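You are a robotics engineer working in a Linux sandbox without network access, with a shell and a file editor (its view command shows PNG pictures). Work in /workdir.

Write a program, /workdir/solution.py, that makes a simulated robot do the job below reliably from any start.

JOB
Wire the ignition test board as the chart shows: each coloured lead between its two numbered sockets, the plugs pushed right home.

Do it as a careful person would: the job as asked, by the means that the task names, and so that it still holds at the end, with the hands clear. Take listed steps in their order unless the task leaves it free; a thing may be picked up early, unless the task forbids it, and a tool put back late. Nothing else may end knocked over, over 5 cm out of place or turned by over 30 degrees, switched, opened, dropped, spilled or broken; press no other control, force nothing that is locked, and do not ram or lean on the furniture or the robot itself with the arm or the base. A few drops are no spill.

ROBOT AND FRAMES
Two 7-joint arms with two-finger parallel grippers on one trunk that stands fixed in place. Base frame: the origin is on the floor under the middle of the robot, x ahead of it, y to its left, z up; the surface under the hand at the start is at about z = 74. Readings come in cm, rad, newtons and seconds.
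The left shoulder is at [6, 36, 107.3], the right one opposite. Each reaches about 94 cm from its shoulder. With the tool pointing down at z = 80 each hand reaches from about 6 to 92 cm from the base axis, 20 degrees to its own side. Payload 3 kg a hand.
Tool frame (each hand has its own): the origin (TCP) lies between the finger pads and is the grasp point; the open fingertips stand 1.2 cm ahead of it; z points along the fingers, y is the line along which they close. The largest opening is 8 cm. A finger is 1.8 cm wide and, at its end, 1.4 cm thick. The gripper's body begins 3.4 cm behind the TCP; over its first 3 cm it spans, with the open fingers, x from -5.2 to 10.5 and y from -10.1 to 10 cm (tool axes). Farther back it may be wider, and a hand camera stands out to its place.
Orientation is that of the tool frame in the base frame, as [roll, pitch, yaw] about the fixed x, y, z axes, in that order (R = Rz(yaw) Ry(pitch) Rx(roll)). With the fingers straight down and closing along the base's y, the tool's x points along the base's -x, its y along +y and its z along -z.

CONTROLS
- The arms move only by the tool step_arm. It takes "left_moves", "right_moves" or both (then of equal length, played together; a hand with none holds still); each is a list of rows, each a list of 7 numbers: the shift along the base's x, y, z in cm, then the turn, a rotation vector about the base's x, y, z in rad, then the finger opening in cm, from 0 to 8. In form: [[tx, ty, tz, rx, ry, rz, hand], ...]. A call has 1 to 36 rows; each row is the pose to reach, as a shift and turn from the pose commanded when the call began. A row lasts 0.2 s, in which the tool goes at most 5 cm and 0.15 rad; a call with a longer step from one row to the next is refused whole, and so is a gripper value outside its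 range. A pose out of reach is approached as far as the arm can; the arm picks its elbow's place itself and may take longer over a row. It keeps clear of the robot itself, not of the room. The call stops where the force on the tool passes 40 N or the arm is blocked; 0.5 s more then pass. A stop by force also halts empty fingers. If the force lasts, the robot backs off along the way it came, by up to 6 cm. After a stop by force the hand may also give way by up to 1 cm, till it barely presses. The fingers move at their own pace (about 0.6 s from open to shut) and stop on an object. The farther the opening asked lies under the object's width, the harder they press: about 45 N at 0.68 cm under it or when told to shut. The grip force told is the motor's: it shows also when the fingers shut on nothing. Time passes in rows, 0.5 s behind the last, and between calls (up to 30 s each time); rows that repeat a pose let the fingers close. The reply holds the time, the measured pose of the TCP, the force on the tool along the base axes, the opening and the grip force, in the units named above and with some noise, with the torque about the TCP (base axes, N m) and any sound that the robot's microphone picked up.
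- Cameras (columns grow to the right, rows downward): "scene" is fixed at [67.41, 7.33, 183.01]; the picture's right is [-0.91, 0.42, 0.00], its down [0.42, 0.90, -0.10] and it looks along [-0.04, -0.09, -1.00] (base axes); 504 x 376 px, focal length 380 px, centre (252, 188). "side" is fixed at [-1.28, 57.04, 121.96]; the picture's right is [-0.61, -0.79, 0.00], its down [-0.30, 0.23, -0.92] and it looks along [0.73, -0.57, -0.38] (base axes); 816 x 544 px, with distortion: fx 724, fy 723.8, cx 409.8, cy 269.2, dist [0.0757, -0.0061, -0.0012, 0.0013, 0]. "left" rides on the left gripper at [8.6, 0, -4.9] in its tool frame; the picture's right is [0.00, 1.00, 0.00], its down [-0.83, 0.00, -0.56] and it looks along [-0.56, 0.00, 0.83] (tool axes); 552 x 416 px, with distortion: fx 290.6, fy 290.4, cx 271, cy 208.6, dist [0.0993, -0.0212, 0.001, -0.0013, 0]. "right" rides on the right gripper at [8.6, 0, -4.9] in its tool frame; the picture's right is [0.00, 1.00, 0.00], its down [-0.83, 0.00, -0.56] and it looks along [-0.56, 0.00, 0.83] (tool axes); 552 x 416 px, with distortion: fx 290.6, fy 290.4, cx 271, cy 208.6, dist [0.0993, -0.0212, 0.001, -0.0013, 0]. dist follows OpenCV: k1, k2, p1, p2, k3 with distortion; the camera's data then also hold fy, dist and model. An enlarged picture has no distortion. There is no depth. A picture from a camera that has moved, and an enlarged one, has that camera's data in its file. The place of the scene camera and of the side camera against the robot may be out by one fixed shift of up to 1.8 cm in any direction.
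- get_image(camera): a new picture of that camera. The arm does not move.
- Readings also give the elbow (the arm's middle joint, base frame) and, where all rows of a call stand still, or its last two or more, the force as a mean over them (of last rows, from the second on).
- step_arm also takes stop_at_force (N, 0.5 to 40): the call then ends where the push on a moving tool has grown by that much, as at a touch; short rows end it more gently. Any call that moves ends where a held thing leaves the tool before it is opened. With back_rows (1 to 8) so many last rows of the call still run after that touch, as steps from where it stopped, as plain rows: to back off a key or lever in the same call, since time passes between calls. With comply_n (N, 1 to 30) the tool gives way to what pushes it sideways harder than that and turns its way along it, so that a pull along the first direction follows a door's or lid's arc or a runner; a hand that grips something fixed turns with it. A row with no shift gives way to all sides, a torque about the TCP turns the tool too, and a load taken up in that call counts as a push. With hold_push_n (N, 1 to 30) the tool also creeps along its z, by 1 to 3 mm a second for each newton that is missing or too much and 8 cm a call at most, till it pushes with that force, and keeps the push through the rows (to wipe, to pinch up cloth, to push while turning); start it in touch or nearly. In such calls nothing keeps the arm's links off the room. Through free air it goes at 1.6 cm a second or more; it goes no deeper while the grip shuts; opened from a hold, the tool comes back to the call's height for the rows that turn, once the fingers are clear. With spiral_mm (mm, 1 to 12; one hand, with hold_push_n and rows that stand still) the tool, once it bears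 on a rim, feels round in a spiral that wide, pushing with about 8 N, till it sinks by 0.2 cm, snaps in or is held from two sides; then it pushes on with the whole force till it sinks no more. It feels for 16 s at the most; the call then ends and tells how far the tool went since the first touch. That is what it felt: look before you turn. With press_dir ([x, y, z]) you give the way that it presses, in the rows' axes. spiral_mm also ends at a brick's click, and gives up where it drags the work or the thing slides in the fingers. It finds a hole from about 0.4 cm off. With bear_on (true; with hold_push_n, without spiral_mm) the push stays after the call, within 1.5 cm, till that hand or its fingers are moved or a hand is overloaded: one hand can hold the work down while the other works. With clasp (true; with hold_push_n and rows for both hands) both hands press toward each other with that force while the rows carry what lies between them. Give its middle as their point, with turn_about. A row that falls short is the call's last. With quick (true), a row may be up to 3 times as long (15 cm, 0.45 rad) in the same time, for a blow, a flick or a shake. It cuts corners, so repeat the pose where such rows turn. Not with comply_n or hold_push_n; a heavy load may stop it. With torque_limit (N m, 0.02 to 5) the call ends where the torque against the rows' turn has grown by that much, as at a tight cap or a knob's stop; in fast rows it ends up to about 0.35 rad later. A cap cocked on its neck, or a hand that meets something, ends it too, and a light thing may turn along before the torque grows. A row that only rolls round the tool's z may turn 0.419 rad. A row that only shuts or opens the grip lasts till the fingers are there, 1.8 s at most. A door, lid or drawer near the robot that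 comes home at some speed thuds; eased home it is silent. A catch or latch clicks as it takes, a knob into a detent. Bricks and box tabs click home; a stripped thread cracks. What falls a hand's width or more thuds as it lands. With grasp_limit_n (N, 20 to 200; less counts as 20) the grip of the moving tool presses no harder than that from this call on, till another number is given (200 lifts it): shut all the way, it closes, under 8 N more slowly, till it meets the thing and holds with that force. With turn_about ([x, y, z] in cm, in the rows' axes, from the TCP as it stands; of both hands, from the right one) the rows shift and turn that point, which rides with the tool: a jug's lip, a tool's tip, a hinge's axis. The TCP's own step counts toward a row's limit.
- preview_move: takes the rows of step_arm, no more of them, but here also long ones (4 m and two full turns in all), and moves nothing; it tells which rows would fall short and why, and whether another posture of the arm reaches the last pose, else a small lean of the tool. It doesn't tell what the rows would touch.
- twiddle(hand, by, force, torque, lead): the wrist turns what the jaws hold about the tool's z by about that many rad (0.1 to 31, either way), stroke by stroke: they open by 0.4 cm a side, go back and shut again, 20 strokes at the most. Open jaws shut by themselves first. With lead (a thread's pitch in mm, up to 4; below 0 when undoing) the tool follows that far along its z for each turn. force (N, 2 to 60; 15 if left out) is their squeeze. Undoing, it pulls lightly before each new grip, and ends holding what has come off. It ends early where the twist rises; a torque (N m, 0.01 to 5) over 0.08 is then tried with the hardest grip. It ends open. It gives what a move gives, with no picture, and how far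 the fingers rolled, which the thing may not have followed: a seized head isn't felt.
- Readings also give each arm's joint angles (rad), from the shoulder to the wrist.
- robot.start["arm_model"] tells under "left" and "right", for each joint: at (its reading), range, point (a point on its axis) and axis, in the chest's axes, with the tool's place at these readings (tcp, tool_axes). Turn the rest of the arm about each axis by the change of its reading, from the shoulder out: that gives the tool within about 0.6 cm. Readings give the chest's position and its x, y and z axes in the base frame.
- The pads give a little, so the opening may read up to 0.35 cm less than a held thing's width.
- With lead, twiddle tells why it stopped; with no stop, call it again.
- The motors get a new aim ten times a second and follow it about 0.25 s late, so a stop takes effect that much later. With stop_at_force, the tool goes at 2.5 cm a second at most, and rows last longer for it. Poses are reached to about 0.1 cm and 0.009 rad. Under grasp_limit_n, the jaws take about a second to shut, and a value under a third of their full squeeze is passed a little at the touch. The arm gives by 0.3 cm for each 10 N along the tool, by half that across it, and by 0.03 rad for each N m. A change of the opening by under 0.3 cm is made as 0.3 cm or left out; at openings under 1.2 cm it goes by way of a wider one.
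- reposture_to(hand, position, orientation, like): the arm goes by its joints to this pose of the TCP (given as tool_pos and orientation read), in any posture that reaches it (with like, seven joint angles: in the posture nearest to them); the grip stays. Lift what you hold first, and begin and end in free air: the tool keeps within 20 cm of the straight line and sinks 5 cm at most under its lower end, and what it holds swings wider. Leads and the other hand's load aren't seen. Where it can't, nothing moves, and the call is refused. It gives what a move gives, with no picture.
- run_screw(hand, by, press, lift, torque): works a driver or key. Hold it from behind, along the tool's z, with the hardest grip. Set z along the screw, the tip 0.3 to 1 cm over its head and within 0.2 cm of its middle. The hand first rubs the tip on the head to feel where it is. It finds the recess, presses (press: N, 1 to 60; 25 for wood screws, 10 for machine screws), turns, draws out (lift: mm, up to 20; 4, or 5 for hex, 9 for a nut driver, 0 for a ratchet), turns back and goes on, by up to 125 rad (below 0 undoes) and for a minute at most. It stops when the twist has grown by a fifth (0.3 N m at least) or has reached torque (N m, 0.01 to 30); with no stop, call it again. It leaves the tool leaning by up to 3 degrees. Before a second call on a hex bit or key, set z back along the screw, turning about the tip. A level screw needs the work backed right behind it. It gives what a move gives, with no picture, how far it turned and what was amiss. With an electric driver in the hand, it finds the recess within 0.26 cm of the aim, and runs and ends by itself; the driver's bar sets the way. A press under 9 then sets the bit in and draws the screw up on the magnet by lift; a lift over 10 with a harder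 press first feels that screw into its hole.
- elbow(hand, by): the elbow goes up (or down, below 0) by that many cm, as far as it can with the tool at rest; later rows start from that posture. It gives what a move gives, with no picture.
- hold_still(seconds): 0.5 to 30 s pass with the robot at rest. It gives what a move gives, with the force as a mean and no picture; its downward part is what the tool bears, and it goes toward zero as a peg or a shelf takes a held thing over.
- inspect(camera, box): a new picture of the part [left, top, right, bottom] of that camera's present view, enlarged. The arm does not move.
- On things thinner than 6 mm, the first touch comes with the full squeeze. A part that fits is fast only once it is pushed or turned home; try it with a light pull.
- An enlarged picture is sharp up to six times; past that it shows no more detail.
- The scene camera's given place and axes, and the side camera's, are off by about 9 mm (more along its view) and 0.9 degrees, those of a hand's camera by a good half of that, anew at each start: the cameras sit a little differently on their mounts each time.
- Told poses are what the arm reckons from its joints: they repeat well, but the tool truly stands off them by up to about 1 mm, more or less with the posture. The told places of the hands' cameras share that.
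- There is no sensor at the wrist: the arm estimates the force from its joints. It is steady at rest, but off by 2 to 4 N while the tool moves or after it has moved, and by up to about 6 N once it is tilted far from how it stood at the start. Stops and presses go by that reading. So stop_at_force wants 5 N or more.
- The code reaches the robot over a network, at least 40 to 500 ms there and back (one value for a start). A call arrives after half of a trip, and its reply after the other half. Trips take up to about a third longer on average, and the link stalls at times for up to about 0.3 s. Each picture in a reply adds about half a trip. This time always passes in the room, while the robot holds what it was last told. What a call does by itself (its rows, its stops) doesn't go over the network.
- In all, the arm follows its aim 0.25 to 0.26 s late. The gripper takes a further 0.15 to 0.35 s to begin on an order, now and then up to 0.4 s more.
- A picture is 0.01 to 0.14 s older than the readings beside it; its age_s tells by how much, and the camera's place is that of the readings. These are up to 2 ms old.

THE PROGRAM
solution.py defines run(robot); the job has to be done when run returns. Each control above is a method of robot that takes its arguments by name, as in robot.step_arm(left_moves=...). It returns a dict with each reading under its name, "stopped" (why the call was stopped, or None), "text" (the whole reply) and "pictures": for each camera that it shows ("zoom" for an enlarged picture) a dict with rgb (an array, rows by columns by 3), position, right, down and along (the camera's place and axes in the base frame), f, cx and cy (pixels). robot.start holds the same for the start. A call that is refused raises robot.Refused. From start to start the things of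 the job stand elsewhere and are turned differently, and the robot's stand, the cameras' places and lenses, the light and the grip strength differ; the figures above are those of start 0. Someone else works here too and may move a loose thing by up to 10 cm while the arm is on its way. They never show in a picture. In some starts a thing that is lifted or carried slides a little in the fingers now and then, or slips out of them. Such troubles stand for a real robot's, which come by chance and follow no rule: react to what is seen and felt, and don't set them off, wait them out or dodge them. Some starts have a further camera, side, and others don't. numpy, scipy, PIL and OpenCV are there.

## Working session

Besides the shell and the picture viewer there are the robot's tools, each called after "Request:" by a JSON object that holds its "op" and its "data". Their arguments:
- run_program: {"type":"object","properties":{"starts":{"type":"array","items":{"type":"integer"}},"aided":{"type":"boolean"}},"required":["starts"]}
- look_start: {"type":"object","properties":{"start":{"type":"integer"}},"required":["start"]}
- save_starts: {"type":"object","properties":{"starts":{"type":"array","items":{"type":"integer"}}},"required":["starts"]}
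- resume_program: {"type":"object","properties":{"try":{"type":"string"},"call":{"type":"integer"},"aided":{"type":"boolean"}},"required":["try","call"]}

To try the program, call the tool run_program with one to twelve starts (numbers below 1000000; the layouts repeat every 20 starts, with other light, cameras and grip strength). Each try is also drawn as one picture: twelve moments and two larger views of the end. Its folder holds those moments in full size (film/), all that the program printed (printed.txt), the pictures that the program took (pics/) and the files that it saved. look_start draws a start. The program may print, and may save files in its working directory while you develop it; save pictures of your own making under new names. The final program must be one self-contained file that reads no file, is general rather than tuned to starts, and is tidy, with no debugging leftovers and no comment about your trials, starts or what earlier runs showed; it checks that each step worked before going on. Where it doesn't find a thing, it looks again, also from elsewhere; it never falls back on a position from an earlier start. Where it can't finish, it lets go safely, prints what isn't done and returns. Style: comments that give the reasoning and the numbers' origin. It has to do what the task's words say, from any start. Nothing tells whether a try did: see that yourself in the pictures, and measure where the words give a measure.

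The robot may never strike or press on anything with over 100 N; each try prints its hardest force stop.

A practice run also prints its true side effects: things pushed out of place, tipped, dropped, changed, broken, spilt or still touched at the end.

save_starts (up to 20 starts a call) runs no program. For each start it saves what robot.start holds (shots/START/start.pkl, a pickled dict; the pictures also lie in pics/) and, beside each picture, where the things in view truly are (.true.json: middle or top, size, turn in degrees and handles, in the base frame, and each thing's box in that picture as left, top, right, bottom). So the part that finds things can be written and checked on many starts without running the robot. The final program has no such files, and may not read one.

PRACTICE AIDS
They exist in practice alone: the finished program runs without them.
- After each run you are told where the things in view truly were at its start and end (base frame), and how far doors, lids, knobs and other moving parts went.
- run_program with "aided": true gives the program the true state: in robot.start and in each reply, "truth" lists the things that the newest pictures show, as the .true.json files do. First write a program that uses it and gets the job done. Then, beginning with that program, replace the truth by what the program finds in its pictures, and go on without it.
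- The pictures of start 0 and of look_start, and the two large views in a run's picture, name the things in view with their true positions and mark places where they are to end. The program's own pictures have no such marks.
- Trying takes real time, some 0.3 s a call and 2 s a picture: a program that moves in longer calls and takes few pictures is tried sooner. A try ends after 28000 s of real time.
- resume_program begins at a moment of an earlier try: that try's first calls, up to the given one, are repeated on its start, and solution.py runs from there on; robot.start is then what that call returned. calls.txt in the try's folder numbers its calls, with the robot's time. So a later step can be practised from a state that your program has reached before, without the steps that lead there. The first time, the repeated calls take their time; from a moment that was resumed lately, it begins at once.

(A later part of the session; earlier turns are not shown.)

Request:
{"op": "run_program", "data": {"starts": [200,201,204,205,207,208,210,214,215,217,218,219]}}

```text
start 200: the program ran to its end; ended at 74 s after 41 calls; force stops 0; side effects: none; picture: runs/010_start200/film.png
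truly, at the start (base frame, cm): red lead middle [58.0, 31.9, 74.3]; red plug middle [52.7, 21.2, 74.6], turned 167.0 degrees; red plug middle [57.8, 20.2, 74.6], turned 167.0 degrees; blue lead middle [64.4, 32.2, 74.3]; blue plug middle [66.7, 20.5, 74.6], turned 24.0 degrees; blue plug middle [71.5, 22.7, 74.6], turned 25.0 degrees; white lead middle [78.9, 35.0, 74.3]; white plug middle [78.5, 23.2, 74.6], turned -170.0 degrees; white plug middle [83.6, 24.2, 74.6], turned 10.0 degrees; yellow lead middle [61.5, -42.6, 74.3]; yellow plug middle [55.6, -32.3, 74.6], turned -163.0 degrees; yellow plug middle [60.6, -30.8, 74.6], turned 17.0 degrees; green lead middle [69.4, -43.7, 74.3]; green plug middle [68.2, -32.0, 74.6], turned 173.0 degrees; green plug middle [73.4, -32.6, 74.6], turned -7.0 degrees; black lead middle [85.7, -42.6, 74.3]
truly, at the end (base frame, cm): red lead middle [58.0, 31.9, 74.3]; red plug middle [52.7, 21.2, 74.6], turned 167.0 degrees; red plug middle [57.8, 20.2, 74.6], turned 167.0 degrees; blue lead middle [64.4, 32.2, 74.3]; blue plug middle [66.7, 20.5, 74.6], turned 24.0 degrees; blue plug middle [71.5, 22.7, 74.6], turned 25.0 degrees; white lead middle [78.9, 35.0, 74.3]; white plug middle [78.5, 23.2, 74.6], turned -170.0 degrees; white plug middle [83.6, 24.2, 74.6], turned 10.0 degrees; yellow lead middle [61.5, -42.6, 74.3]; yellow plug middle [55.6, -32.3, 74.6], turned -163.0 degrees; yellow plug middle [60.6, -30.8, 74.6], turned 17.0 degrees; green lead middle [69.4, -43.7, 74.3]; green plug middle [68.2, -32.0, 74.6], turned 173.0 degrees; green plug middle [73.4, -32.6, 74.6], turned -7.0 degrees; black lead middle [85.7, -42.6, 74.3]

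start 201: the program ran to its end; ended at 64 s after 41 calls; force stops 0; side effects: none; picture: runs/010_start201/film.png
truly, at the start (base frame, cm): red lead middle [32.9, 32.0, 74.3]; red plug middle [30.6, 20.5, 74.6], turned -179.0 degrees; red plug middle [35.8, 20.6, 74.6], turned 2.0 degrees; blue lead middle [45.4, 36.0, 74.3]; blue plug middle [39.3, 25.9, 74.6], turned 162.0 degrees; blue plug middle [44.2, 24.3, 74.6], turned 161.0 degrees; white lead middle [57.3, 35.4, 74.3]; white plug middle [54.9, 23.8, 74.6], turned -179.0 degrees; white plug middle [60.1, 23.9, 74.6], turned 1.0 degrees; yellow lead middle [29.6, -42.5, 74.3]; yellow plug middle [30.3, -30.7, 74.6], turned 164.0 degrees; yellow plug middle [35.3, -32.1, 74.6], turned -16.0 degrees; green lead middle [40.9, -43.7, 74.3]; green plug middle [41.9, -32.0, 74.6], turned 163.0 degrees; green plug middle [46.8, -33.5, 74.6], turned -17.0 degrees; black lead middle [51.3, -39.8, 74.3]
truly, at the end (base frame, cm): red lead middle [32.9, 32.0, 74.3]; red plug middle [30.6, 20.5, 74.6], turned -179.0 degrees; red plug middle [35.8, 20.6, 74.6], turned 2.0 degrees; blue lead middle [45.4, 36.0, 74.3]; blue plug middle [39.3, 25.9, 74.6], turned 162.0 degrees; blue plug middle [44.2, 24.3, 74.6], turned 161.0 degrees; white lead middle [57.3, 35.4, 74.3]; white plug middle [54.9, 23.8, 74.6], turned -179.0 degrees; white plug middle [60.1, 23.9, 74.6], turned 1.0 degrees; yellow lead middle [29.6, -42.5, 74.3]; yellow plug middle [30.3, -30.7, 74.6], turned 164.0 degrees; yellow plug middle [35.3, -32.1, 74.6], turned -16.0 degrees; green lead middle [40.9, -43.7, 74.3]; green plug middle [41.9, -32.0, 74.6], turned 163.0 degrees; green plug middle [46.8, -33.5, 74.6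], turned -17.0 degrees; black lead middle [51.3, -39.8, 74.3]

start 204: the program ran to its end; ended at 74 s after 41 calls; force stops 0; side effects: none; picture: runs/010_start204/film.png
truly, at the start (base frame, cm): red lead middle [49.0, 26.0, 74.3]; red plug middle [51.6, 14.5, 74.6], turned -155.0 degrees; red plug middle [56.3, 16.7, 74.6], turned 25.0 degrees; blue lead middle [65.2, 30.6, 74.3]; blue plug middle [62.6, 19.1, 74.6], turned 180.0 degrees; blue plug middle [67.7, 19.1, 74.6], turned 179.0 degrees; white lead middle [79.0, 31.1, 74.3]; white plug middle [72.4, 21.3, 74.6], turned 159.0 degrees; white plug middle [77.2, 19.4, 74.6], turned -21.0 degrees; yellow lead middle [50.1, -48.0, 74.3]; yellow plug middle [49.7, -36.2, 74.6], turned 169.0 degrees; yellow plug middle [54.8, -37.1, 74.6], turned -10.0 degrees; green lead middle [60.9, -46.3, 74.3]; green plug middle [62.0, -34.5, 74.6], turned 162.0 degrees; green plug middle [67.0, -36.1, 74.6], turned -18.0 degrees; black lead middle [77.2, -48.3, 74.3]
truly, at the end (base frame, cm): red lead middle [49.0, 26.0, 74.3]; red plug middle [51.6, 14.5, 74.6], turned -155.0 degrees; red plug middle [56.3, 16.7, 74.6], turned 25.0 degrees; blue lead middle [65.2, 30.6, 74.3]; blue plug middle [62.6, 19.1, 74.6], turned 180.0 degrees; blue plug middle [67.7, 19.1, 74.6], turned 179.0 degrees; white lead middle [79.0, 31.1, 74.3]; white plug middle [72.4, 21.3, 74.6], turned 159.0 degrees; white plug middle [77.2, 19.4, 74.6], turned -21.0 degrees; yellow lead middle [50.1, -48.0, 74.3]; yellow plug middle [49.7, -36.2, 74.6], turned 169.0 degrees; yellow plug middle [54.8, -37.1, 74.6], turned -10.0 degrees; green lead middle [60.9, -46.3, 74.3]; green plug middle [62.0, -34.5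, 74.6], turned 162.0 degrees; green plug middle [67.0, -36.1, 74.6], turned -18.0 degrees; black lead middle [77.2, -48.3, 74.3]

start 205: the program ran to its end; ended at 67 s after 41 calls; force stops 0; side effects: none; picture: runs/010_start205/film.png
truly, at the start (base frame, cm): red lead middle [41.1, 45.6, 74.3]; red plug middle [39.5, 33.9, 74.6], turned -175.0 degrees; red plug middle [44.6, 34.4, 74.6], turned 5.0 degrees; blue lead middle [51.9, 47.0, 74.3]; blue plug middle [48.6, 35.7, 74.6], turned 176.0 degrees; blue plug middle [53.8, 35.4, 74.6], turned -3.0 degrees; white lead middle [59.2, 44.8, 74.3]; white plug middle [59.5, 33.0, 74.6], turned -166.0 degrees; white plug middle [64.5, 34.3, 74.6], turned 14.0 degrees; yellow lead middle [38.0, -30.7, 74.3]; yellow plug middle [38.8, -18.9, 74.6], turned 164.0 degrees; yellow plug middle [43.7, -20.3, 74.6], turned -16.0 degrees; green lead middle [52.2, -32.9, 74.3]; green plug middle [51.3, -21.1, 74.6], turned 172.0 degrees; green plug middle [56.5, -21.9, 74.6], turned -8.0 degrees; black lead middle [69.0, -31.0, 74.3]
truly, at the end (base frame, cm): red lead middle [41.1, 45.6, 74.3]; red plug middle [39.5, 33.9, 74.6], turned -175.0 degrees; red plug middle [44.6, 34.4, 74.6], turned 5.0 degrees; blue lead middle [51.9, 47.0, 74.3]; blue plug middle [48.6, 35.7, 74.6], turned 176.0 degrees; blue plug middle [53.8, 35.4, 74.6], turned -3.0 degrees; white lead middle [59.2, 44.8, 74.3]; white plug middle [59.5, 33.0, 74.6], turned -166.0 degrees; white plug middle [64.5, 34.3, 74.6], turned 14.0 degrees; yellow lead middle [38.0, -30.7, 74.3]; yellow plug middle [38.8, -18.9, 74.6], turned 164.0 degrees; yellow plug middle [43.7, -20.3, 74.6], turned -16.0 degrees; green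 lead middle [52.2, -32.9, 74.3]; green plug middle [51.3, -21.1, 74.6], turned 172.0 degrees; green plug middle [56.5, -21.9, 74.6], turned -8.0 degrees; black lead middle [69.0, -31.0, 74.3]

start 207: the program ran to its end; ended at 59 s after 41 calls; force stops 0; side effects: none; picture: runs/010_start207/film.png
truly, at the start (base frame, cm): red lead middle [31.8, 44.0, 74.4]; red plug middle [32.2, 31.8, 74.6], turned -171.0 degrees; red plug middle [35.7, 33.6, 74.6], turned -171.0 degrees; blue lead middle [38.7, 41.5, 74.3]; blue plug middle [43.2, 30.6, 74.6], turned 31.0 degrees; blue plug middle [47.5, 33.5, 74.6], turned 36.0 degrees; white lead middle [59.8, 44.0, 74.3]; white plug middle [56.0, 32.8, 74.6], turned 174.0 degrees; white plug middle [61.1, 32.2, 74.6], turned -6.0 degrees; yellow lead middle [34.6, -31.7, 74.3]; yellow plug middle [30.7, -20.5, 74.6], turned -174.0 degrees; yellow plug middle [35.9, -20.0, 74.6], turned 7.0 degrees; green lead middle [46.0, -33.4, 74.3]; green plug middle [42.8, -22.1, 74.6], turned -177.0 degrees; green plug middle [48.0, -21.8, 74.6], turned 3.0 degrees; black lead middle [53.4, -34.6, 74.3]
truly, at the end (base frame, cm): red lead middle [31.8, 44.0, 74.4]; red plug middle [32.2, 31.8, 74.6], turned -171.0 degrees; red plug middle [35.7, 33.6, 74.6], turned -171.0 degrees; blue lead middle [38.7, 41.5, 74.3]; blue plug middle [43.2, 30.6, 74.6], turned 31.0 degrees; blue plug middle [47.5, 33.5, 74.6], turned 36.0 degrees; white lead middle [59.8, 44.0, 74.3]; white plug middle [56.0, 32.8, 74.6], turned 174.0 degrees; white plug middle [61.1, 32.2, 74.6], turned -6.0 degrees; yellow lead middle [34.6, -31.7, 74.3]; yellow plug middle [30.7, -20.5, 74.6], turned -174.0 degrees; yellow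 plug middle [35.9, -20.0, 74.6], turned 7.0 degrees; green lead middle [46.0, -33.4, 74.3]; green plug middle [42.8, -22.1, 74.6], turned -177.0 degrees; green plug middle [48.0, -21.8, 74.6], turned 3.0 degrees; black lead middle [53.4, -34.6, 74.3]

start 208: the program ran to its end; ended at 65 s after 41 calls; force stops 0; side effects: none; picture: runs/010_start208/film.png
truly, at the start (base frame, cm): red lead middle [30.1, 25.1, 74.3]; red plug middle [29.6, 13.3, 74.6], turned -170.0 degrees; red plug middle [34.7, 14.2, 74.6], turned 11.0 degrees; blue lead middle [46.0, 21.5, 74.3]; blue plug middle [42.4, 10.3, 74.6], turned 175.0 degrees; blue plug middle [47.6, 9.8, 74.6], turned -4.0 degrees; white lead middle [53.2, 28.9, 74.3]; white plug middle [49.0, 17.8, 74.6], turned 173.0 degrees; white plug middle [54.2, 17.1, 74.6], turned -8.0 degrees; yellow lead middle [34.1, -52.8, 74.3]; yellow plug middle [28.8, -42.3, 74.6], turned -166.0 degrees; yellow plug middle [33.8, -41.0, 74.6], turned 15.0 degrees; green lead middle [48.1, -50.1, 74.5]; green plug middle [42.1, -40.4, 74.6], turned -167.0 degrees; green plug middle [46.4, -38.3, 74.6], turned 15.0 degrees; black lead middle [51.3, -50.1, 74.3]
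truly, at the end (base frame, cm): red lead middle [30.1, 25.1, 74.3]; red plug middle [29.6, 13.3, 74.6], turned -170.0 degrees; red plug middle [34.7, 14.2, 74.6], turned 11.0 degrees; blue lead middle [46.0, 21.5, 74.3]; blue plug middle [42.4, 10.3, 74.6], turned 175.0 degrees; blue plug middle [47.6, 9.8, 74.6], turned -4.0 degrees; white lead middle [53.2, 28.9, 74.3]; white plug middle [49.0, 17.8, 74.6], turned 173.0 degrees; white plug middle [54.2, 17.1, 74.6], turned -8.0 degrees; yellow lead middle [34.1, -52.8, 74.3]; yellow plug middle [28.8, -42.3, 74.6], turned -166.0 degrees; yellow plug middle [33.8, -41.0, 74.6], turned 15.0 degrees; green lead middle [48.1, -50.1, 74.5]; green plug middle [42.1, -40.4, 74.6], turned -167.0 degrees; green plug middle [46.4, -38.3, 74.6], turned 15.0 degrees; black lead middle [51.3, -50.1, 74.3]

start 210: the program ran to its end; ended at 65 s after 41 calls; force stops 0; side effects: none; picture: runs/010_start210/film.png
truly, at the start (base frame, cm): red lead middle [42.7, 25.7, 74.4]; red plug middle [42.1, 13.8, 74.6], turned -174.0 degrees; red plug middle [46.6, 14.8, 74.6], turned -166.0 degrees; blue lead middle [47.4, 25.6, 74.3]; blue plug middle [51.9, 14.4, 74.6], turned -147.0 degrees; blue plug middle [56.0, 17.9, 74.6], turned -149.0 degrees; white lead middle [65.8, 27.6, 74.3]; white plug middle [60.9, 16.8, 74.6], turned 168.0 degrees; white plug middle [66.0, 15.7, 74.6], turned -12.0 degrees; yellow lead middle [46.6, -53.0, 74.3]; yellow plug middle [39.8, -43.4, 74.6], turned -157.0 degrees; yellow plug middle [44.6, -41.4, 74.6], turned 23.0 degrees; green lead middle [56.6, -52.7, 74.3]; green plug middle [49.4, -43.4, 74.6], turned -154.0 degrees; green plug middle [54.0, -41.2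, 74.6], turned 26.0 degrees; black lead middle [68.4, -51.8, 74.3]
truly, at the end (base frame, cm): red lead middle [42.7, 25.7, 74.4]; red plug middle [42.1, 13.8, 74.6], turned -174.0 degrees; red plug middle [46.6, 14.8, 74.6], turned -166.0 degrees; blue lead middle [47.4, 25.6, 74.3]; blue plug middle [51.9, 14.4, 74.6], turned -147.0 degrees; blue plug middle [56.0, 17.9, 74.6], turned -149.0 degrees; white lead middle [65.8, 27.6, 74.3]; white plug middle [60.9, 16.8, 74.6], turned 168.0 degrees; white plug middle [66.0, 15.7, 74.6], turned -12.0 degrees; yellow lead middle [46.6, -53.0, 74.3]; yellow plug middle [39.8, -43.4, 74.6], turned -157.0 degrees; yellow plug middle [44.6, -41.4, 74.6], turned 23.0 degrees; green lead middle [56.6, -52.7, 74.3]; green plug middle [49.4, -43.4, 74.6], turned -154.0 degrees; green plug middle [54.0, -41.2, 74.6], turned 26.0 degrees; black lead middle [68.4, -51.8, 74.3]

start 214: the program ran to its end; ended at 71 s after 41 calls; force stops 0; side effects: none; picture: runs/010_start214/film.png
truly, at the start (base frame, cm): red lead middle [36.0, 38.4, 74.5]; red plug middle [29.4, 28.8, 74.6], turned -27.0 degrees; red plug middle [33.9, 26.8, 74.6], turned -29.0 degrees; blue lead middle [38.4, 36.2, 74.4]; blue plug middle [41.8, 24.7, 74.6], turned -149.0 degrees; blue plug middle [46.2, 27.5, 74.6], turned -154.0 degrees; white lead middle [49.9, 38.6, 74.3]; white plug middle [51.0, 26.9, 74.6], turned -162.0 degrees; white plug middle [55.9, 28.5, 74.6], turned 18.0 degrees; yellow lead middle [29.7, -38.1, 74.3]; yellow plug middle [30.5, -26.3, 74.6], turned 163.0 degrees; yellow plug middle [35.4, -27.8, 74.6], turned -16.0 degrees; green lead middle [47.6, -35.6, 74.3]; green plug middle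 [41.9, -25.3, 74.6], turned -162.0 degrees; green plug middle [46.8, -23.8, 74.6], turned 18.0 degrees; black lead middle [55.0, -36.2, 74.3]
truly, at the end (base frame, cm): red lead middle [36.0, 38.4, 74.5]; red plug middle [29.4, 28.8, 74.6], turned -27.0 degrees; red plug middle [33.9, 26.8, 74.6], turned -29.0 degrees; blue lead middle [38.4, 36.2, 74.4]; blue plug middle [41.8, 24.7, 74.6], turned -149.0 degrees; blue plug middle [46.2, 27.5, 74.6], turned -154.0 degrees; white lead middle [49.9, 38.6, 74.3]; white plug middle [51.0, 26.9, 74.6], turned -162.0 degrees; white plug middle [55.9, 28.5, 74.6], turned 18.0 degrees; yellow lead middle [29.7, -38.1, 74.3]; yellow plug middle [30.5, -26.3, 74.6], turned 163.0 degrees; yellow plug middle [35.4, -27.8, 74.6], turned -16.0 degrees; green lead middle [47.6, -35.6, 74.3]; green plug middle [41.9, -25.3, 74.6], turned -162.0 degrees; green plug middle [46.8, -23.8, 74.6], turned 18.0 degrees; black lead middle [55.0, -36.2, 74.3]

start 215: the program ran to its end; ended at 78 s after 41 calls; force stops 0; side effects: none; picture: runs/010_start215/film.png
truly, at the start (base frame, cm): red lead middle [37.1, 23.2, 74.3]; red plug middle [36.0, 11.4, 74.6], turned -172.0 degrees; red plug middle [41.2, 12.1, 74.6], turned 8.0 degrees; blue lead middle [55.5, 23.1, 74.3]; blue plug middle [48.7, 13.5, 74.6], turned 157.0 degrees; blue plug middle [53.5, 11.4, 74.6], turned -22.0 degrees; white lead middle [63.6, 24.2, 74.3]; white plug middle [59.3, 13.2, 74.6], turned 171.0 degrees; white plug middle [64.4, 12.4, 74.6], turned -9.0 degrees; yellow lead middle [40.9, -54.1, 74.3]; yellow plug middle [35.8, -43.4, 74.6], turned -167.0 degrees; yellow plug middle [40.9, -42.2, 74.6], turned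 13.0 degrees; green lead middle [50.3, -50.3, 74.3]; green plug middle [45.8, -39.4, 74.6], turned -170.0 degrees; green plug middle [50.9, -38.5, 74.6], turned 10.0 degrees; black lead middle [64.0, -50.8, 74.3]
truly, at the end (base frame, cm): red lead middle [37.1, 23.2, 74.3]; red plug middle [36.0, 11.4, 74.6], turned -172.0 degrees; red plug middle [41.2, 12.1, 74.6], turned 8.0 degrees; blue lead middle [55.5, 23.1, 74.3]; blue plug middle [48.7, 13.5, 74.6], turned 157.0 degrees; blue plug middle [53.5, 11.4, 74.6], turned -22.0 degrees; white lead middle [63.6, 24.2, 74.3]; white plug middle [59.3, 13.2, 74.6], turned 171.0 degrees; white plug middle [64.4, 12.4, 74.6], turned -9.0 degrees; yellow lead middle [40.9, -54.1, 74.3]; yellow plug middle [35.8, -43.4, 74.6], turned -167.0 degrees; yellow plug middle [40.9, -42.2, 74.6], turned 13.0 degrees; green lead middle [50.3, -50.3, 74.3]; green plug middle [45.8, -39.4, 74.6], turned -170.0 degrees; green plug middle [50.9, -38.5, 74.6], turned 10.0 degrees; black lead middle [64.0, -50.8, 74.3]

start 217: the program ran to its end; ended at 71 s after 41 calls; force stops 0; side effects: none; picture: runs/010_start217/film.png
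truly, at the start (base frame, cm): red lead middle [34.4, 29.5, 74.3]; red plug middle [28.9, 19.1, 74.6], turned 165.0 degrees; red plug middle [33.9, 17.7, 74.6], turned -15.0 degrees; blue lead middle [42.9, 29.9, 74.3]; blue plug middle [40.7, 18.2, 74.6], turned -178.0 degrees; blue plug middle [45.9, 18.5, 74.6], turned -178.0 degrees; white lead middle [59.3, 30.5, 74.3]; white plug middle [51.8, 21.4, 74.6], turned 153.0 degrees; white plug middle [56.5, 19.1, 74.6], turned -26.0 degrees; yellow lead middle [29.9, -45.9, 74.3]; yellow plug middle [31.4, -34.2, 74.6], turned 160.0 degrees; yellow plug middle [36.3, -36.0, 74.6], turned -20.0 degrees; green lead middle [43.0, -48.4, 74.3]; green plug middle [41.0, -36.8, 74.6], turned 177.0 degrees; green plug middle [46.2, -37.1, 74.6], turned -3.0 degrees; black lead middle [53.5, -44.6, 74.3]
truly, at the end (base frame, cm): red lead middle [34.4, 29.5, 74.3]; red plug middle [28.9, 19.1, 74.6], turned 165.0 degrees; red plug middle [33.9, 17.7, 74.6], turned -15.0 degrees; blue lead middle [42.9, 29.9, 74.3]; blue plug middle [40.7, 18.2, 74.6], turned -178.0 degrees; blue plug middle [45.9, 18.5, 74.6], turned -178.0 degrees; white lead middle [59.3, 30.5, 74.3]; white plug middle [51.8, 21.4, 74.6], turned 153.0 degrees; white plug middle [56.5, 19.1, 74.6], turned -26.0 degrees; yellow lead middle [29.9, -45.9, 74.3]; yellow plug middle [31.4, -34.2, 74.6], turned 160.0 degrees; yellow plug middle [36.3, -36.0, 74.6], turned -20.0 degrees; green lead middle [43.0, -48.4, 74.3]; green plug middle [41.0, -36.8, 74.6], turned 177.0 degrees; green plug middle [46.2, -37.1, 74.6], turned -3.0 degrees; black lead middle [53.5, -44.6, 74.3]

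start 218: the program ran to its end; ended at 76 s after 41 calls; force stops 0; side effects: none; picture: runs/010_start218/film.png
truly, at the start (base frame, cm): red lead middle [47.0, 30.0, 74.3]; red plug middle [45.5, 18.3, 74.6], turned -175.0 degrees; red plug middle [50.7, 18.8, 74.6], turned 5.0 degrees; blue lead middle [57.3, 32.8, 74.4]; blue plug middle [54.1, 20.9, 74.6], turned 175.0 degrees; blue plug middle [59.4, 21.7, 74.6], turned -178.0 degrees; white lead middle [62.1, 27.5, 74.3]; white plug middle [63.9, 15.8, 74.6], turned 20.0 degrees; white plug middle [68.7, 17.7, 74.6], turned 22.0 degrees; yellow lead middle [42.6, -46.2, 74.2]; yellow plug middle [46.8, -35.1, 74.6], turned -34.0 degrees; yellow plug middle [51.1, -38.0, 74.6], turned -34.0 degrees; green lead middle [57.8, -43.7, 74.3]; green plug middle [58.4, -31.9, 74.6], turned 164.0 degrees; green plug middle [63.4, -33.4, 74.6], turned -16.0 degrees; black lead middle [73.0, -46.1, 74.3]
truly, at the end (base frame, cm): red lead middle [47.0, 30.0, 74.3]; red plug middle [45.5, 18.3, 74.6], turned -175.0 degrees; red plug middle [50.7, 18.8, 74.6], turned 5.0 degrees; blue lead middle [57.3, 32.8, 74.4]; blue plug middle [54.1, 20.9, 74.6], turned 175.0 degrees; blue plug middle [59.4, 21.7, 74.6], turned -178.0 degrees; white lead middle [62.1, 27.5, 74.3]; white plug middle [63.9, 15.8, 74.6], turned 20.0 degrees; white plug middle [68.7, 17.7, 74.6], turned 22.0 degrees; yellow lead middle [42.6, -46.2, 74.2]; yellow plug middle [46.8, -35.1, 74.6], turned -34.0 degrees; yellow plug middle [51.1, -38.0, 74.6], turned -34.0 degrees; green lead middle [57.8, -43.7, 74.3]; green plug middle [58.4, -31.9, 74.6], turned 164.0 degrees; green plug middle [63.4, -33.4, 74.6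], turned -16.0 degrees; black lead middle [73.0, -46.1, 74.3]

start 219: the program ran to its end; ended at 66 s after 41 calls; force stops 0; side effects: none; picture: runs/010_start219/film.png
truly, at the start (base frame, cm): red lead middle [35.2, 24.6, 74.3]; red plug middle [33.1, 13.1, 74.6], turned -178.0 degrees; red plug middle [38.3, 13.2, 74.6], turned 2.0 degrees; blue lead middle [49.1, 25.0, 74.3]; blue plug middle [44.9, 14.0, 74.6], turned 171.0 degrees; blue plug middle [50.0, 13.3, 74.6], turned 171.0 degrees; white lead middle [65.9, 25.4, 74.2]; white plug middle [60.6, 15.1, 74.6], turned 162.0 degrees; white plug middle [65.5, 13.4, 74.6], turned -18.0 degrees; yellow lead middle [40.1, -53.2, 74.4]; yellow plug middle [35.0, -42.6, 74.6], turned 12.0 degrees; yellow plug middle [39.9, -41.3, 74.6], turned 1.0 degrees; green lead middle [43.3, -49.3, 74.3]; green plug middle [46.1, -37.8, 74.6], turned 154.0 degrees; green plug middle [50.7, -40.2, 74.6], turned 156.0 degrees; black lead middle [62.7, -52.2, 74.3]
truly, at the end (base frame, cm): red lead middle [35.2, 24.6, 74.3]; red plug middle [33.1, 13.1, 74.6], turned -178.0 degrees; red plug middle [38.3, 13.2, 74.6], turned 2.0 degrees; blue lead middle [49.1, 25.0, 74.3]; blue plug middle [44.9, 14.0, 74.6], turned 171.0 degrees; blue plug middle [50.0, 13.3, 74.6], turned 171.0 degrees; white lead middle [65.9, 25.4, 74.2]; white plug middle [60.6, 15.1, 74.6], turned 162.0 degrees; white plug middle [65.5, 13.4, 74.6], turned -18.0 degrees; yellow lead middle [40.1, -53.2, 74.4]; yellow plug middle [35.0, -42.6, 74.6], turned 12.0 degrees; yellow plug middle [39.9, -41.3, 74.6], turned 1.0 degrees; green lead middle [43.3, -49.3, 74.3]; green plug middle [46.1, -37.8, 74.6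], turned 154.0 degrees; green plug middle [50.7, -40.2, 74.6], turned 156.0 degrees; black lead middle [62.7, -52.2, 74.3]
```

```bash
cd /workdir; for d in runs/010_*; do echo == $d $(grep rough $d/my.txt) $(grep holes $d/my.txt | awk '{print $4}'); grep -v "holes\|rough\|scan\|chart" $d/my.txt | sed 's/array//g' | cut -c1-220; done
```

```text
== runs/010_start200 [4 8s] rough 0.776 12 9 11 10 10 12 8 9 11 12
[26 51s] board [55.505 -4.731 78.005] -0.211 0.315 [([-0.029, -0.025,  0.593,  0.012,  0.001,  0.018]), ([ 0.72 ,  0.187,  0.215,  0.001, -0.002,  0.003])]
cpu 6.6
== runs/010_start201 [4 9s] rough 0.685 11 11 11 10 10 11 8 9 11 12
[26 49s] board [31.928 -4.278 77.98 ] 4.953 0.226 [([ 0.049,  0.586, -1.137, -0.008, -0.005, -0.001]), ([-0.016,  0.244, -0.585, -0.008, -0.005,  0.006])]
cpu 6.5
== runs/010_start204 [4 8s] rough 0.76 12 9 11 10 12 12 8 9 11 12
[26 53s] board [51.962 -9.387 78.022] 3.722 0.465 [([ 0.469, -0.257, -0.548, -0.002, -0.011, -0.013]), ([-0.157,  0.14 , -0.013, -0.011,  0.005, -0.002])]
cpu 6.3
== runs/010_start205 [4 9s] rough 0.732 12 9 11 10 8 4 3 4 4 4
[26 50s] board [41.517  7.817 77.978] 0.022 0.782 [([ 0.6  , -0.564, -0.477,  0.002, -0.001,  0.019]), ([ 0.29 ,  1.567,  0.838,  0.05 , -0.042, -0.001])]
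cpu 7.1
== runs/010_start207 [4 7s] rough 0.708 12 9 11 10 10 12 5 5 7 6
[26 45s] board [31.754  5.247 78.038] -0.544 0.394 [([-0.682,  0.326,  0.62 , -0.006, -0.002,  0.   ]), ([-0.2  ,  0.302, -0.624, -0.01 , -0.002,  0.003])]
cpu 6.4
== runs/010_start208 [4 8s] rough 0.726 12 9 11 10 10 12 8 9 10 12
[26 49s] board [ 32.331 -13.924  78.029] -1.521 0.372 [([ 0.152,  0.144,  0.067, -0.002,  0.001, -0.001]), ([ 0.228,  0.113,  0.394,  0.006,  0.005, -0.005])]
cpu 7.5
== runs/010_start210 [4 7s] rough 0.656 12 9 11 10 10 12 9 9 10 12
[26 47s] board [ 41.535 -12.283  77.968] -2.848 0.317 [([-0.305,  0.299, -0.446,  0.002,  0.001,  0.014]), ([ 0.147, -0.385, -0.203, -0.01 ,  0.004,  0.01 ])]
cpu 6.9
== runs/010_start214 [4 7s] rough 0.661 12 9 11 11 10 12 9 9 10 12
[26 51s] board [32.129  0.073 77.982] -0.113 0.428 [([-0.66 , -0.015, -0.122,  0.006,  0.002, -0.01 ]), ([ 0.433,  0.017, -0.256,  0.007, -0.002, -0.006])]
cpu 6.3
== runs/010_start215 [4 8s] rough 0.682 12 9 11 10 10 10 8 7 7 7
[26 56s] board [ 35.509 -14.814  78.074] 1.847 0.388 [([ 0.094, -0.056, -0.274, -0.001, -0.   , -0.015]), ([-0.178,  0.151,  1.062,  0.001,  0.   , -0.01 ])]
cpu 7.1
== runs/010_start217 [4 7s] rough 0.728 12 9 11 10 10 12 8 9 10 12
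[26 51s] board [33.674 -7.288 78.002] 0.458 0.38 [([ 0.287, -0.16 , -0.043, -0.002, -0.006, -0.007]), ([-0.382,  0.296, -0.096,  0.005,  0.001, -0.002])]
cpu 6.2
== runs/010_start218 [4 7s] rough 0.758 12 9 11 10 10 12 8 9 10 12
[26 53s] board [44.903 -8.97  77.992] -1.327 0.303 [([ 0.44 ,  0.225, -0.285, -0.002, -0.   ,  0.001]), ([-0.11 ,  0.266, -0.46 ,  0.002,  0.003, -0.003])]
cpu 6.1
== runs/010_start219 [4 8s] rough 0.611 11 9 11 10 10 12 8 9 10 12
[26 50s] board [ 37.439 -13.753  77.962] -2.096 0.342 [([ 0.176,  0.076,  0.058, -0.009, -0.013, -0.006]), ([-0.301,  0.003,  0.393,  0.003, -0.   ,  0.005])]
cpu 6.1
```

```bash
cd /workdir && ls && ls dev src runs | head -80 && cat src/a_base.py
```

```text
__pycache__
dev
pics
runs
shots
solution.py
src
start0
v
dev:
base0.py
build.sh
geo0.py
hook.py
kin.py
lg.py
m.py
mont.py
replay.py
t1.py
t2.py
t3.py
t4.py
truths.py
x1.py

runs:
002_start2
003_start2
004_start2
005_start2
006_start2
006_start22
007_start102
007_start2
007_start22
007_start42
007_start62
007_start82
008_start102
008_start122
008_start142
008_start2
008_start22
008_start42
008_start62
008_start82
009_start122
009_start2
009_start42
009_start82
010_start200
010_start201
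010_start204
010_start205
010_start207
010_start208
010_start210
010_start214
010_start215
010_start217
010_start218
010_start219

src:
a_base.py
b_survey.py
"""Wires the ignition test board as its chart shows."""
import itertools

import cv2
import numpy as np
from scipy.optimize import least_squares, linear_sum_assignment
from scipy.spatial.transform import Rotation

UP = np.array([0.0, 0.0, 1.0])


class Trouble(Exception):
    """A step did not work; the caller decides whether to try again."""


# ---------------------------------------------------------------- geometry

def turn(axis, degrees):
    return Rotation.from_euler(axis, degrees, degrees=True).as_matrix()


def tool_axes(yaw, lean=0.0):
    """Axes of a tool whose camera looks along the heading `yaw` (degrees).

    With lean 0 the fingers point straight down. A positive lean swings them
    toward the heading and lowers the camera, a negative one raises it.
    """
    return turn("z", yaw) @ turn("y", -lean) @ np.diag([-1.0, 1.0, -1.0])


def unit(v):
    v = np.asarray(v, float)
    return v / np.maximum(np.linalg.norm(v, axis=-1, keepdims=True), 1e-9)


def dot(a, b):
    return np.sum(a * b, axis=-1)


def heading(v):
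    return np.degrees(np.arctan2(v[1], v[0]))


def level(degrees):
    """Horizontal unit vector with that heading."""
    return turn("z", degrees)[:, 0]


class Frame:
    """A place and three axes, given in the base frame."""

    def __init__(self, origin, axes):
        self.origin = np.array(origin, float)
        self.axes = np.array(axes, float)

    def to_base(self, points):
        return np.asarray(points, float) @ self.axes.T + self.origin

    def to_local(self, points):
        return (np.asarray(points, float) - self.origin) @ self.axes

    def shifted(self, by):
        return Frame(self.origin + by, self.axes)

    @staticmethod
    def placing(local_point, at, axes):
        """The frame with these axes that has its point `local_point` at `at`."""
        return Frame(np.asarray(at, float) - axes @ np.asarray(local_point, float), axes)


def grid(xs, ys, z=0.0):
    """Points of a plane as an array of len(xs) rows and len(ys) columns."""
    x, y = np.meshgrid(xs, ys, indexing="ij")
    return np.stack([x, y, np.full(x.shape, z)], axis=-1)


def disc(outer, inner=-1.0):
    """Structuring element: a disc or a ring, radii in pixels."""
    reach = np.arange(-int(outer), int(outer) + 1)
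    r = np.hypot(*np.meshgrid(reach, reach))
    return ((r <= outer) & (r > inner)).astype(np.uint8)


def corners(low, high):
    return np.array(list(itertools.product(*zip(low, high))), float)


# ---------------------------------------------------------------- pictures

class View:
    """A hand camera's picture, with the error of the camera's mount taken out."""

    def __init__(self, picture, hand):
        self.rgb = picture["rgb"].astype(np.float32)
        told = np.array([picture["right"], picture["down"], picture["along"]], float).T
        self.told = Frame(picture["position"], Rotation.from_matrix(told).as_matrix())
        self.focal = np.array([picture["f"], picture.get("fy", picture["f"])])
        self.centre = np.array([picture["cx"], picture["cy"]])
        self.dist = np.array(picture.get("dist", np.zeros(5)), float)
        self.hand, self.tool, self.opening = hand, hand.pose, hand.width
        self.correct(hand.mount_error)

    def correct(self, error):
        self.camera = Frame(self.told.to_base(error[:3]),
                            self.told.axes @ Rotation.from_rotvec(error[3:]).as_matrix())

    def project(self, points):
        """Pixels of base-frame points; far outside the picture for those not in view."""
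        q = self.camera.to_local(points)
        depth = np.maximum(q[..., 2], 1e-6)
        x, y = q[..., 0] / depth, q[..., 1] / depth
        r2 = np.minimum(x * x + y * y, 2.5)  # the lens polynomial folds back farther out
        k1, k2, p1, p2, k3 = self.dist
        radial = 1 + r2 * (k1 + r2 * (k2 + r2 * k3))
        bent = np.stack([x * radial + 2 * p1 * x * y + p2 * (r2 + 2 * x * x),
                         y * radial + 2 * p2 * x * y + p1 * (r2 + 2 * y * y)], axis=-1)
        return np.where(r2[..., None] < 2.5, bent * self.focal + self.centre, -1e4)

    def sample(self, image, points):
        """Values of `image` (laid out like the picture) at these points; NaN outside."""
        pixels = self.project(points).astype(np.float32)
        flat = pixels.reshape(-1, 2)
        padded = np.pad(flat, ((0, -len(flat) % 256), (0, 0))).reshape(-1, 256, 2)
        values = cv2.remap(image, padded, None, cv2.INTER_LINEAR, borderValue=(np.nan,) * 4)
        return values.reshape(-1, *image.shape[2:])[:len(flat)].reshape(
            pixels.shape[:-1] + image.shape[2:])

    def without_fingers(self, image):
        """A copy of `image` with NaN where the camera's own fingers are."""
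        hidden = np.zeros(image.shape[:2], np.uint8)
        for side in (-1, 1):
            inner = self.opening / 2 - 0.2
            finger = np.vstack([corners((-1.1, inner, 1.4), (1.1, inner + 1.9, -0.7)),
                                corners((-1.4, inner, -2.2), (1.4, inner + 3.1, -3.4))])
            pixels = self.project(self.tool.to_base(finger * (1, side, 1)))
            pixels = pixels[pixels[:, 0] > -1e3].astype(np.int32)
            cv2.fillConvexPoly(hidden, cv2.convexHull(pixels), 1)
        result = image.copy()
        result[hidden > 0] = np.nan
        return result

    def grey(self):
        return self.without_fingers(self.rgb.mean(axis=2))


# ---------------------------------------------------------------- the robot

ROW_SHIFT = 4.5     # cm a row; the robot allows 5
ROW_TURN = 0.135    # rad a row; the robot allows 0.15
MAX_ROWS = 36


class Hand:
    """One arm with its gripper and camera. `side` is 1 for the left, -1 for the right."""

    def __init__(self, robot, name, side):
        self.robot, self.name, self.side = robot, name, side
        self.reading = robot.start
        self.opening = min(8.0, self.width)
        self.mount_error = np.zeros(6)
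        self.other = None
        self.view = View(robot.start["pictures"][name], self)

    @property
    def pose(self):
        return Frame(self.reading[self.name + "_tool_pos"],
                     Rotation.from_euler("xyz", self.reading[self.name + "_orientation"]).as_matrix())

    @property
    def width(self):
        return self.reading[self.name + "_width"]

    @property
    def force(self):
        return np.array(self.reading[self.name + "_contact_force"])

    def call(self, control, **arguments):
        self.reading = self.other.reading = control(**arguments)
        return self.reading

    def path(self, targets, speed):
        """Poses, one a row, along straight lines through the targets."""
        poses, last = [], self.pose
        for target in targets:
            shift = target.origin - last.origin
            spin = Rotation.from_matrix(target.axes @ last.axes.T).as_rotvec()
            count = max(1, int(np.ceil(max(np.linalg.norm(shift) / speed,
                                           np.linalg.norm(spin) / ROW_TURN))))
            poses += [Frame(last.origin + shift * k / count,
                            Rotation.from_rotvec(spin * k / count).as_matrix() @ last.axes)
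                      for k in range(1, count + 1)]
            last = target
        return poses

    def rows(self, poses):
        start = self.pose
        return [[*map(float, pose.origin - start.origin),
                 *map(float, Rotation.from_matrix(pose.axes @ start.axes.T).as_rotvec()),
                 float(self.opening)] for pose in poses]

    def move(self, *targets, opening=None, speed=ROW_SHIFT):
        """Goes through the targets in free air; raises Trouble if it does not get there."""
        if opening is not None:
            self.opening = opening
        poses = self.path(targets, speed)
        while poses:
            rows = self.rows(poses[:MAX_ROWS])
            # A row's turn is a rotation vector, which flips over at half a turn.
            rows = rows[:1] + list(itertools.takewhile(
                lambda row: np.linalg.norm(row[3:6]) < 2.9, rows[1:]))
            reply = self.call(self.robot.step_arm, **{self.name + "_moves": rows})
            goal, poses = poses[len(rows) - 1], poses[len(rows):]
            if reply["stopped"]:
                raise Trouble(f"{self.name} hand: {reply['stopped']}")
            if "out of reach" in reply["text"] and self.distance_to(goal) > 0.5:
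                raise Trouble(f"the {self.name} hand cannot reach {np.round(goal.origin)}")
            if poses:
                poses = self.path(poses[:1], ROW_SHIFT) + poses[1:]

    def distance_to(self, target):
        """How far the hand is from a pose; a turn counts as its arc at 5 cm."""
        spin = Rotation.from_matrix(target.axes @ self.pose.axes.T).magnitude()
        return max(np.linalg.norm(target.origin - self.pose.origin), 5 * spin)

    def settle(self, target, within=0.05):
        """A move ends some 0.1 cm off; repeating it takes that out."""
        for _ in range(2):
            if self.distance_to(target) > within:
                self.move(target)

    def grip(self, opening):
        self.opening = opening
        still = [0.0] * 6 + [float(opening)]
        self.call(self.robot.step_arm, **{self.name + "_moves": [still, still]})
        return self.width

    def feel(self, target, force, step=0.25):
        """Moves slowly toward the target; True if that force stopped it on the way."""
        rows = self.rows(self.path([target], step)[:MAX_ROWS])
        reply = self.call(self.robot.step_arm, stop_at_force=force,
                          **{self.name + "_moves": rows})
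        return bool(reply["stopped"])

    def look(self):
        picture = self.robot.get_image(camera=self.name)["pictures"][self.name]
        self.view = View(picture, self)
        return self.view

    def zoom(self, point, span):
        """An enlarged picture that is `span` cm high at that point."""
        last = self.view
        last.correct(self.mount_error)
        point = last.tool.to_base(self.pose.to_local(point))  # the camera rides with the tool
        size = np.array(last.rgb.shape[1::-1], float)
        scale = span * last.focal[1] / last.camera.to_local(point)[2] / size[1]
        half = size * np.clip(scale, 1 / 6, 0.9) / 2
        middle = np.clip(last.project(point), half, size - half - 1)
        box = [int(v) for v in (*(middle - half), *(middle + half))]
        return View(self.robot.inspect(camera=self.name, box=box)["pictures"]["zoom"], self)

    def home(self):
        """In front of its own shoulder, clear of the bench and of the other arm."""
        return Frame((38, 40 * self.side, 104), tool_axes(0))
```

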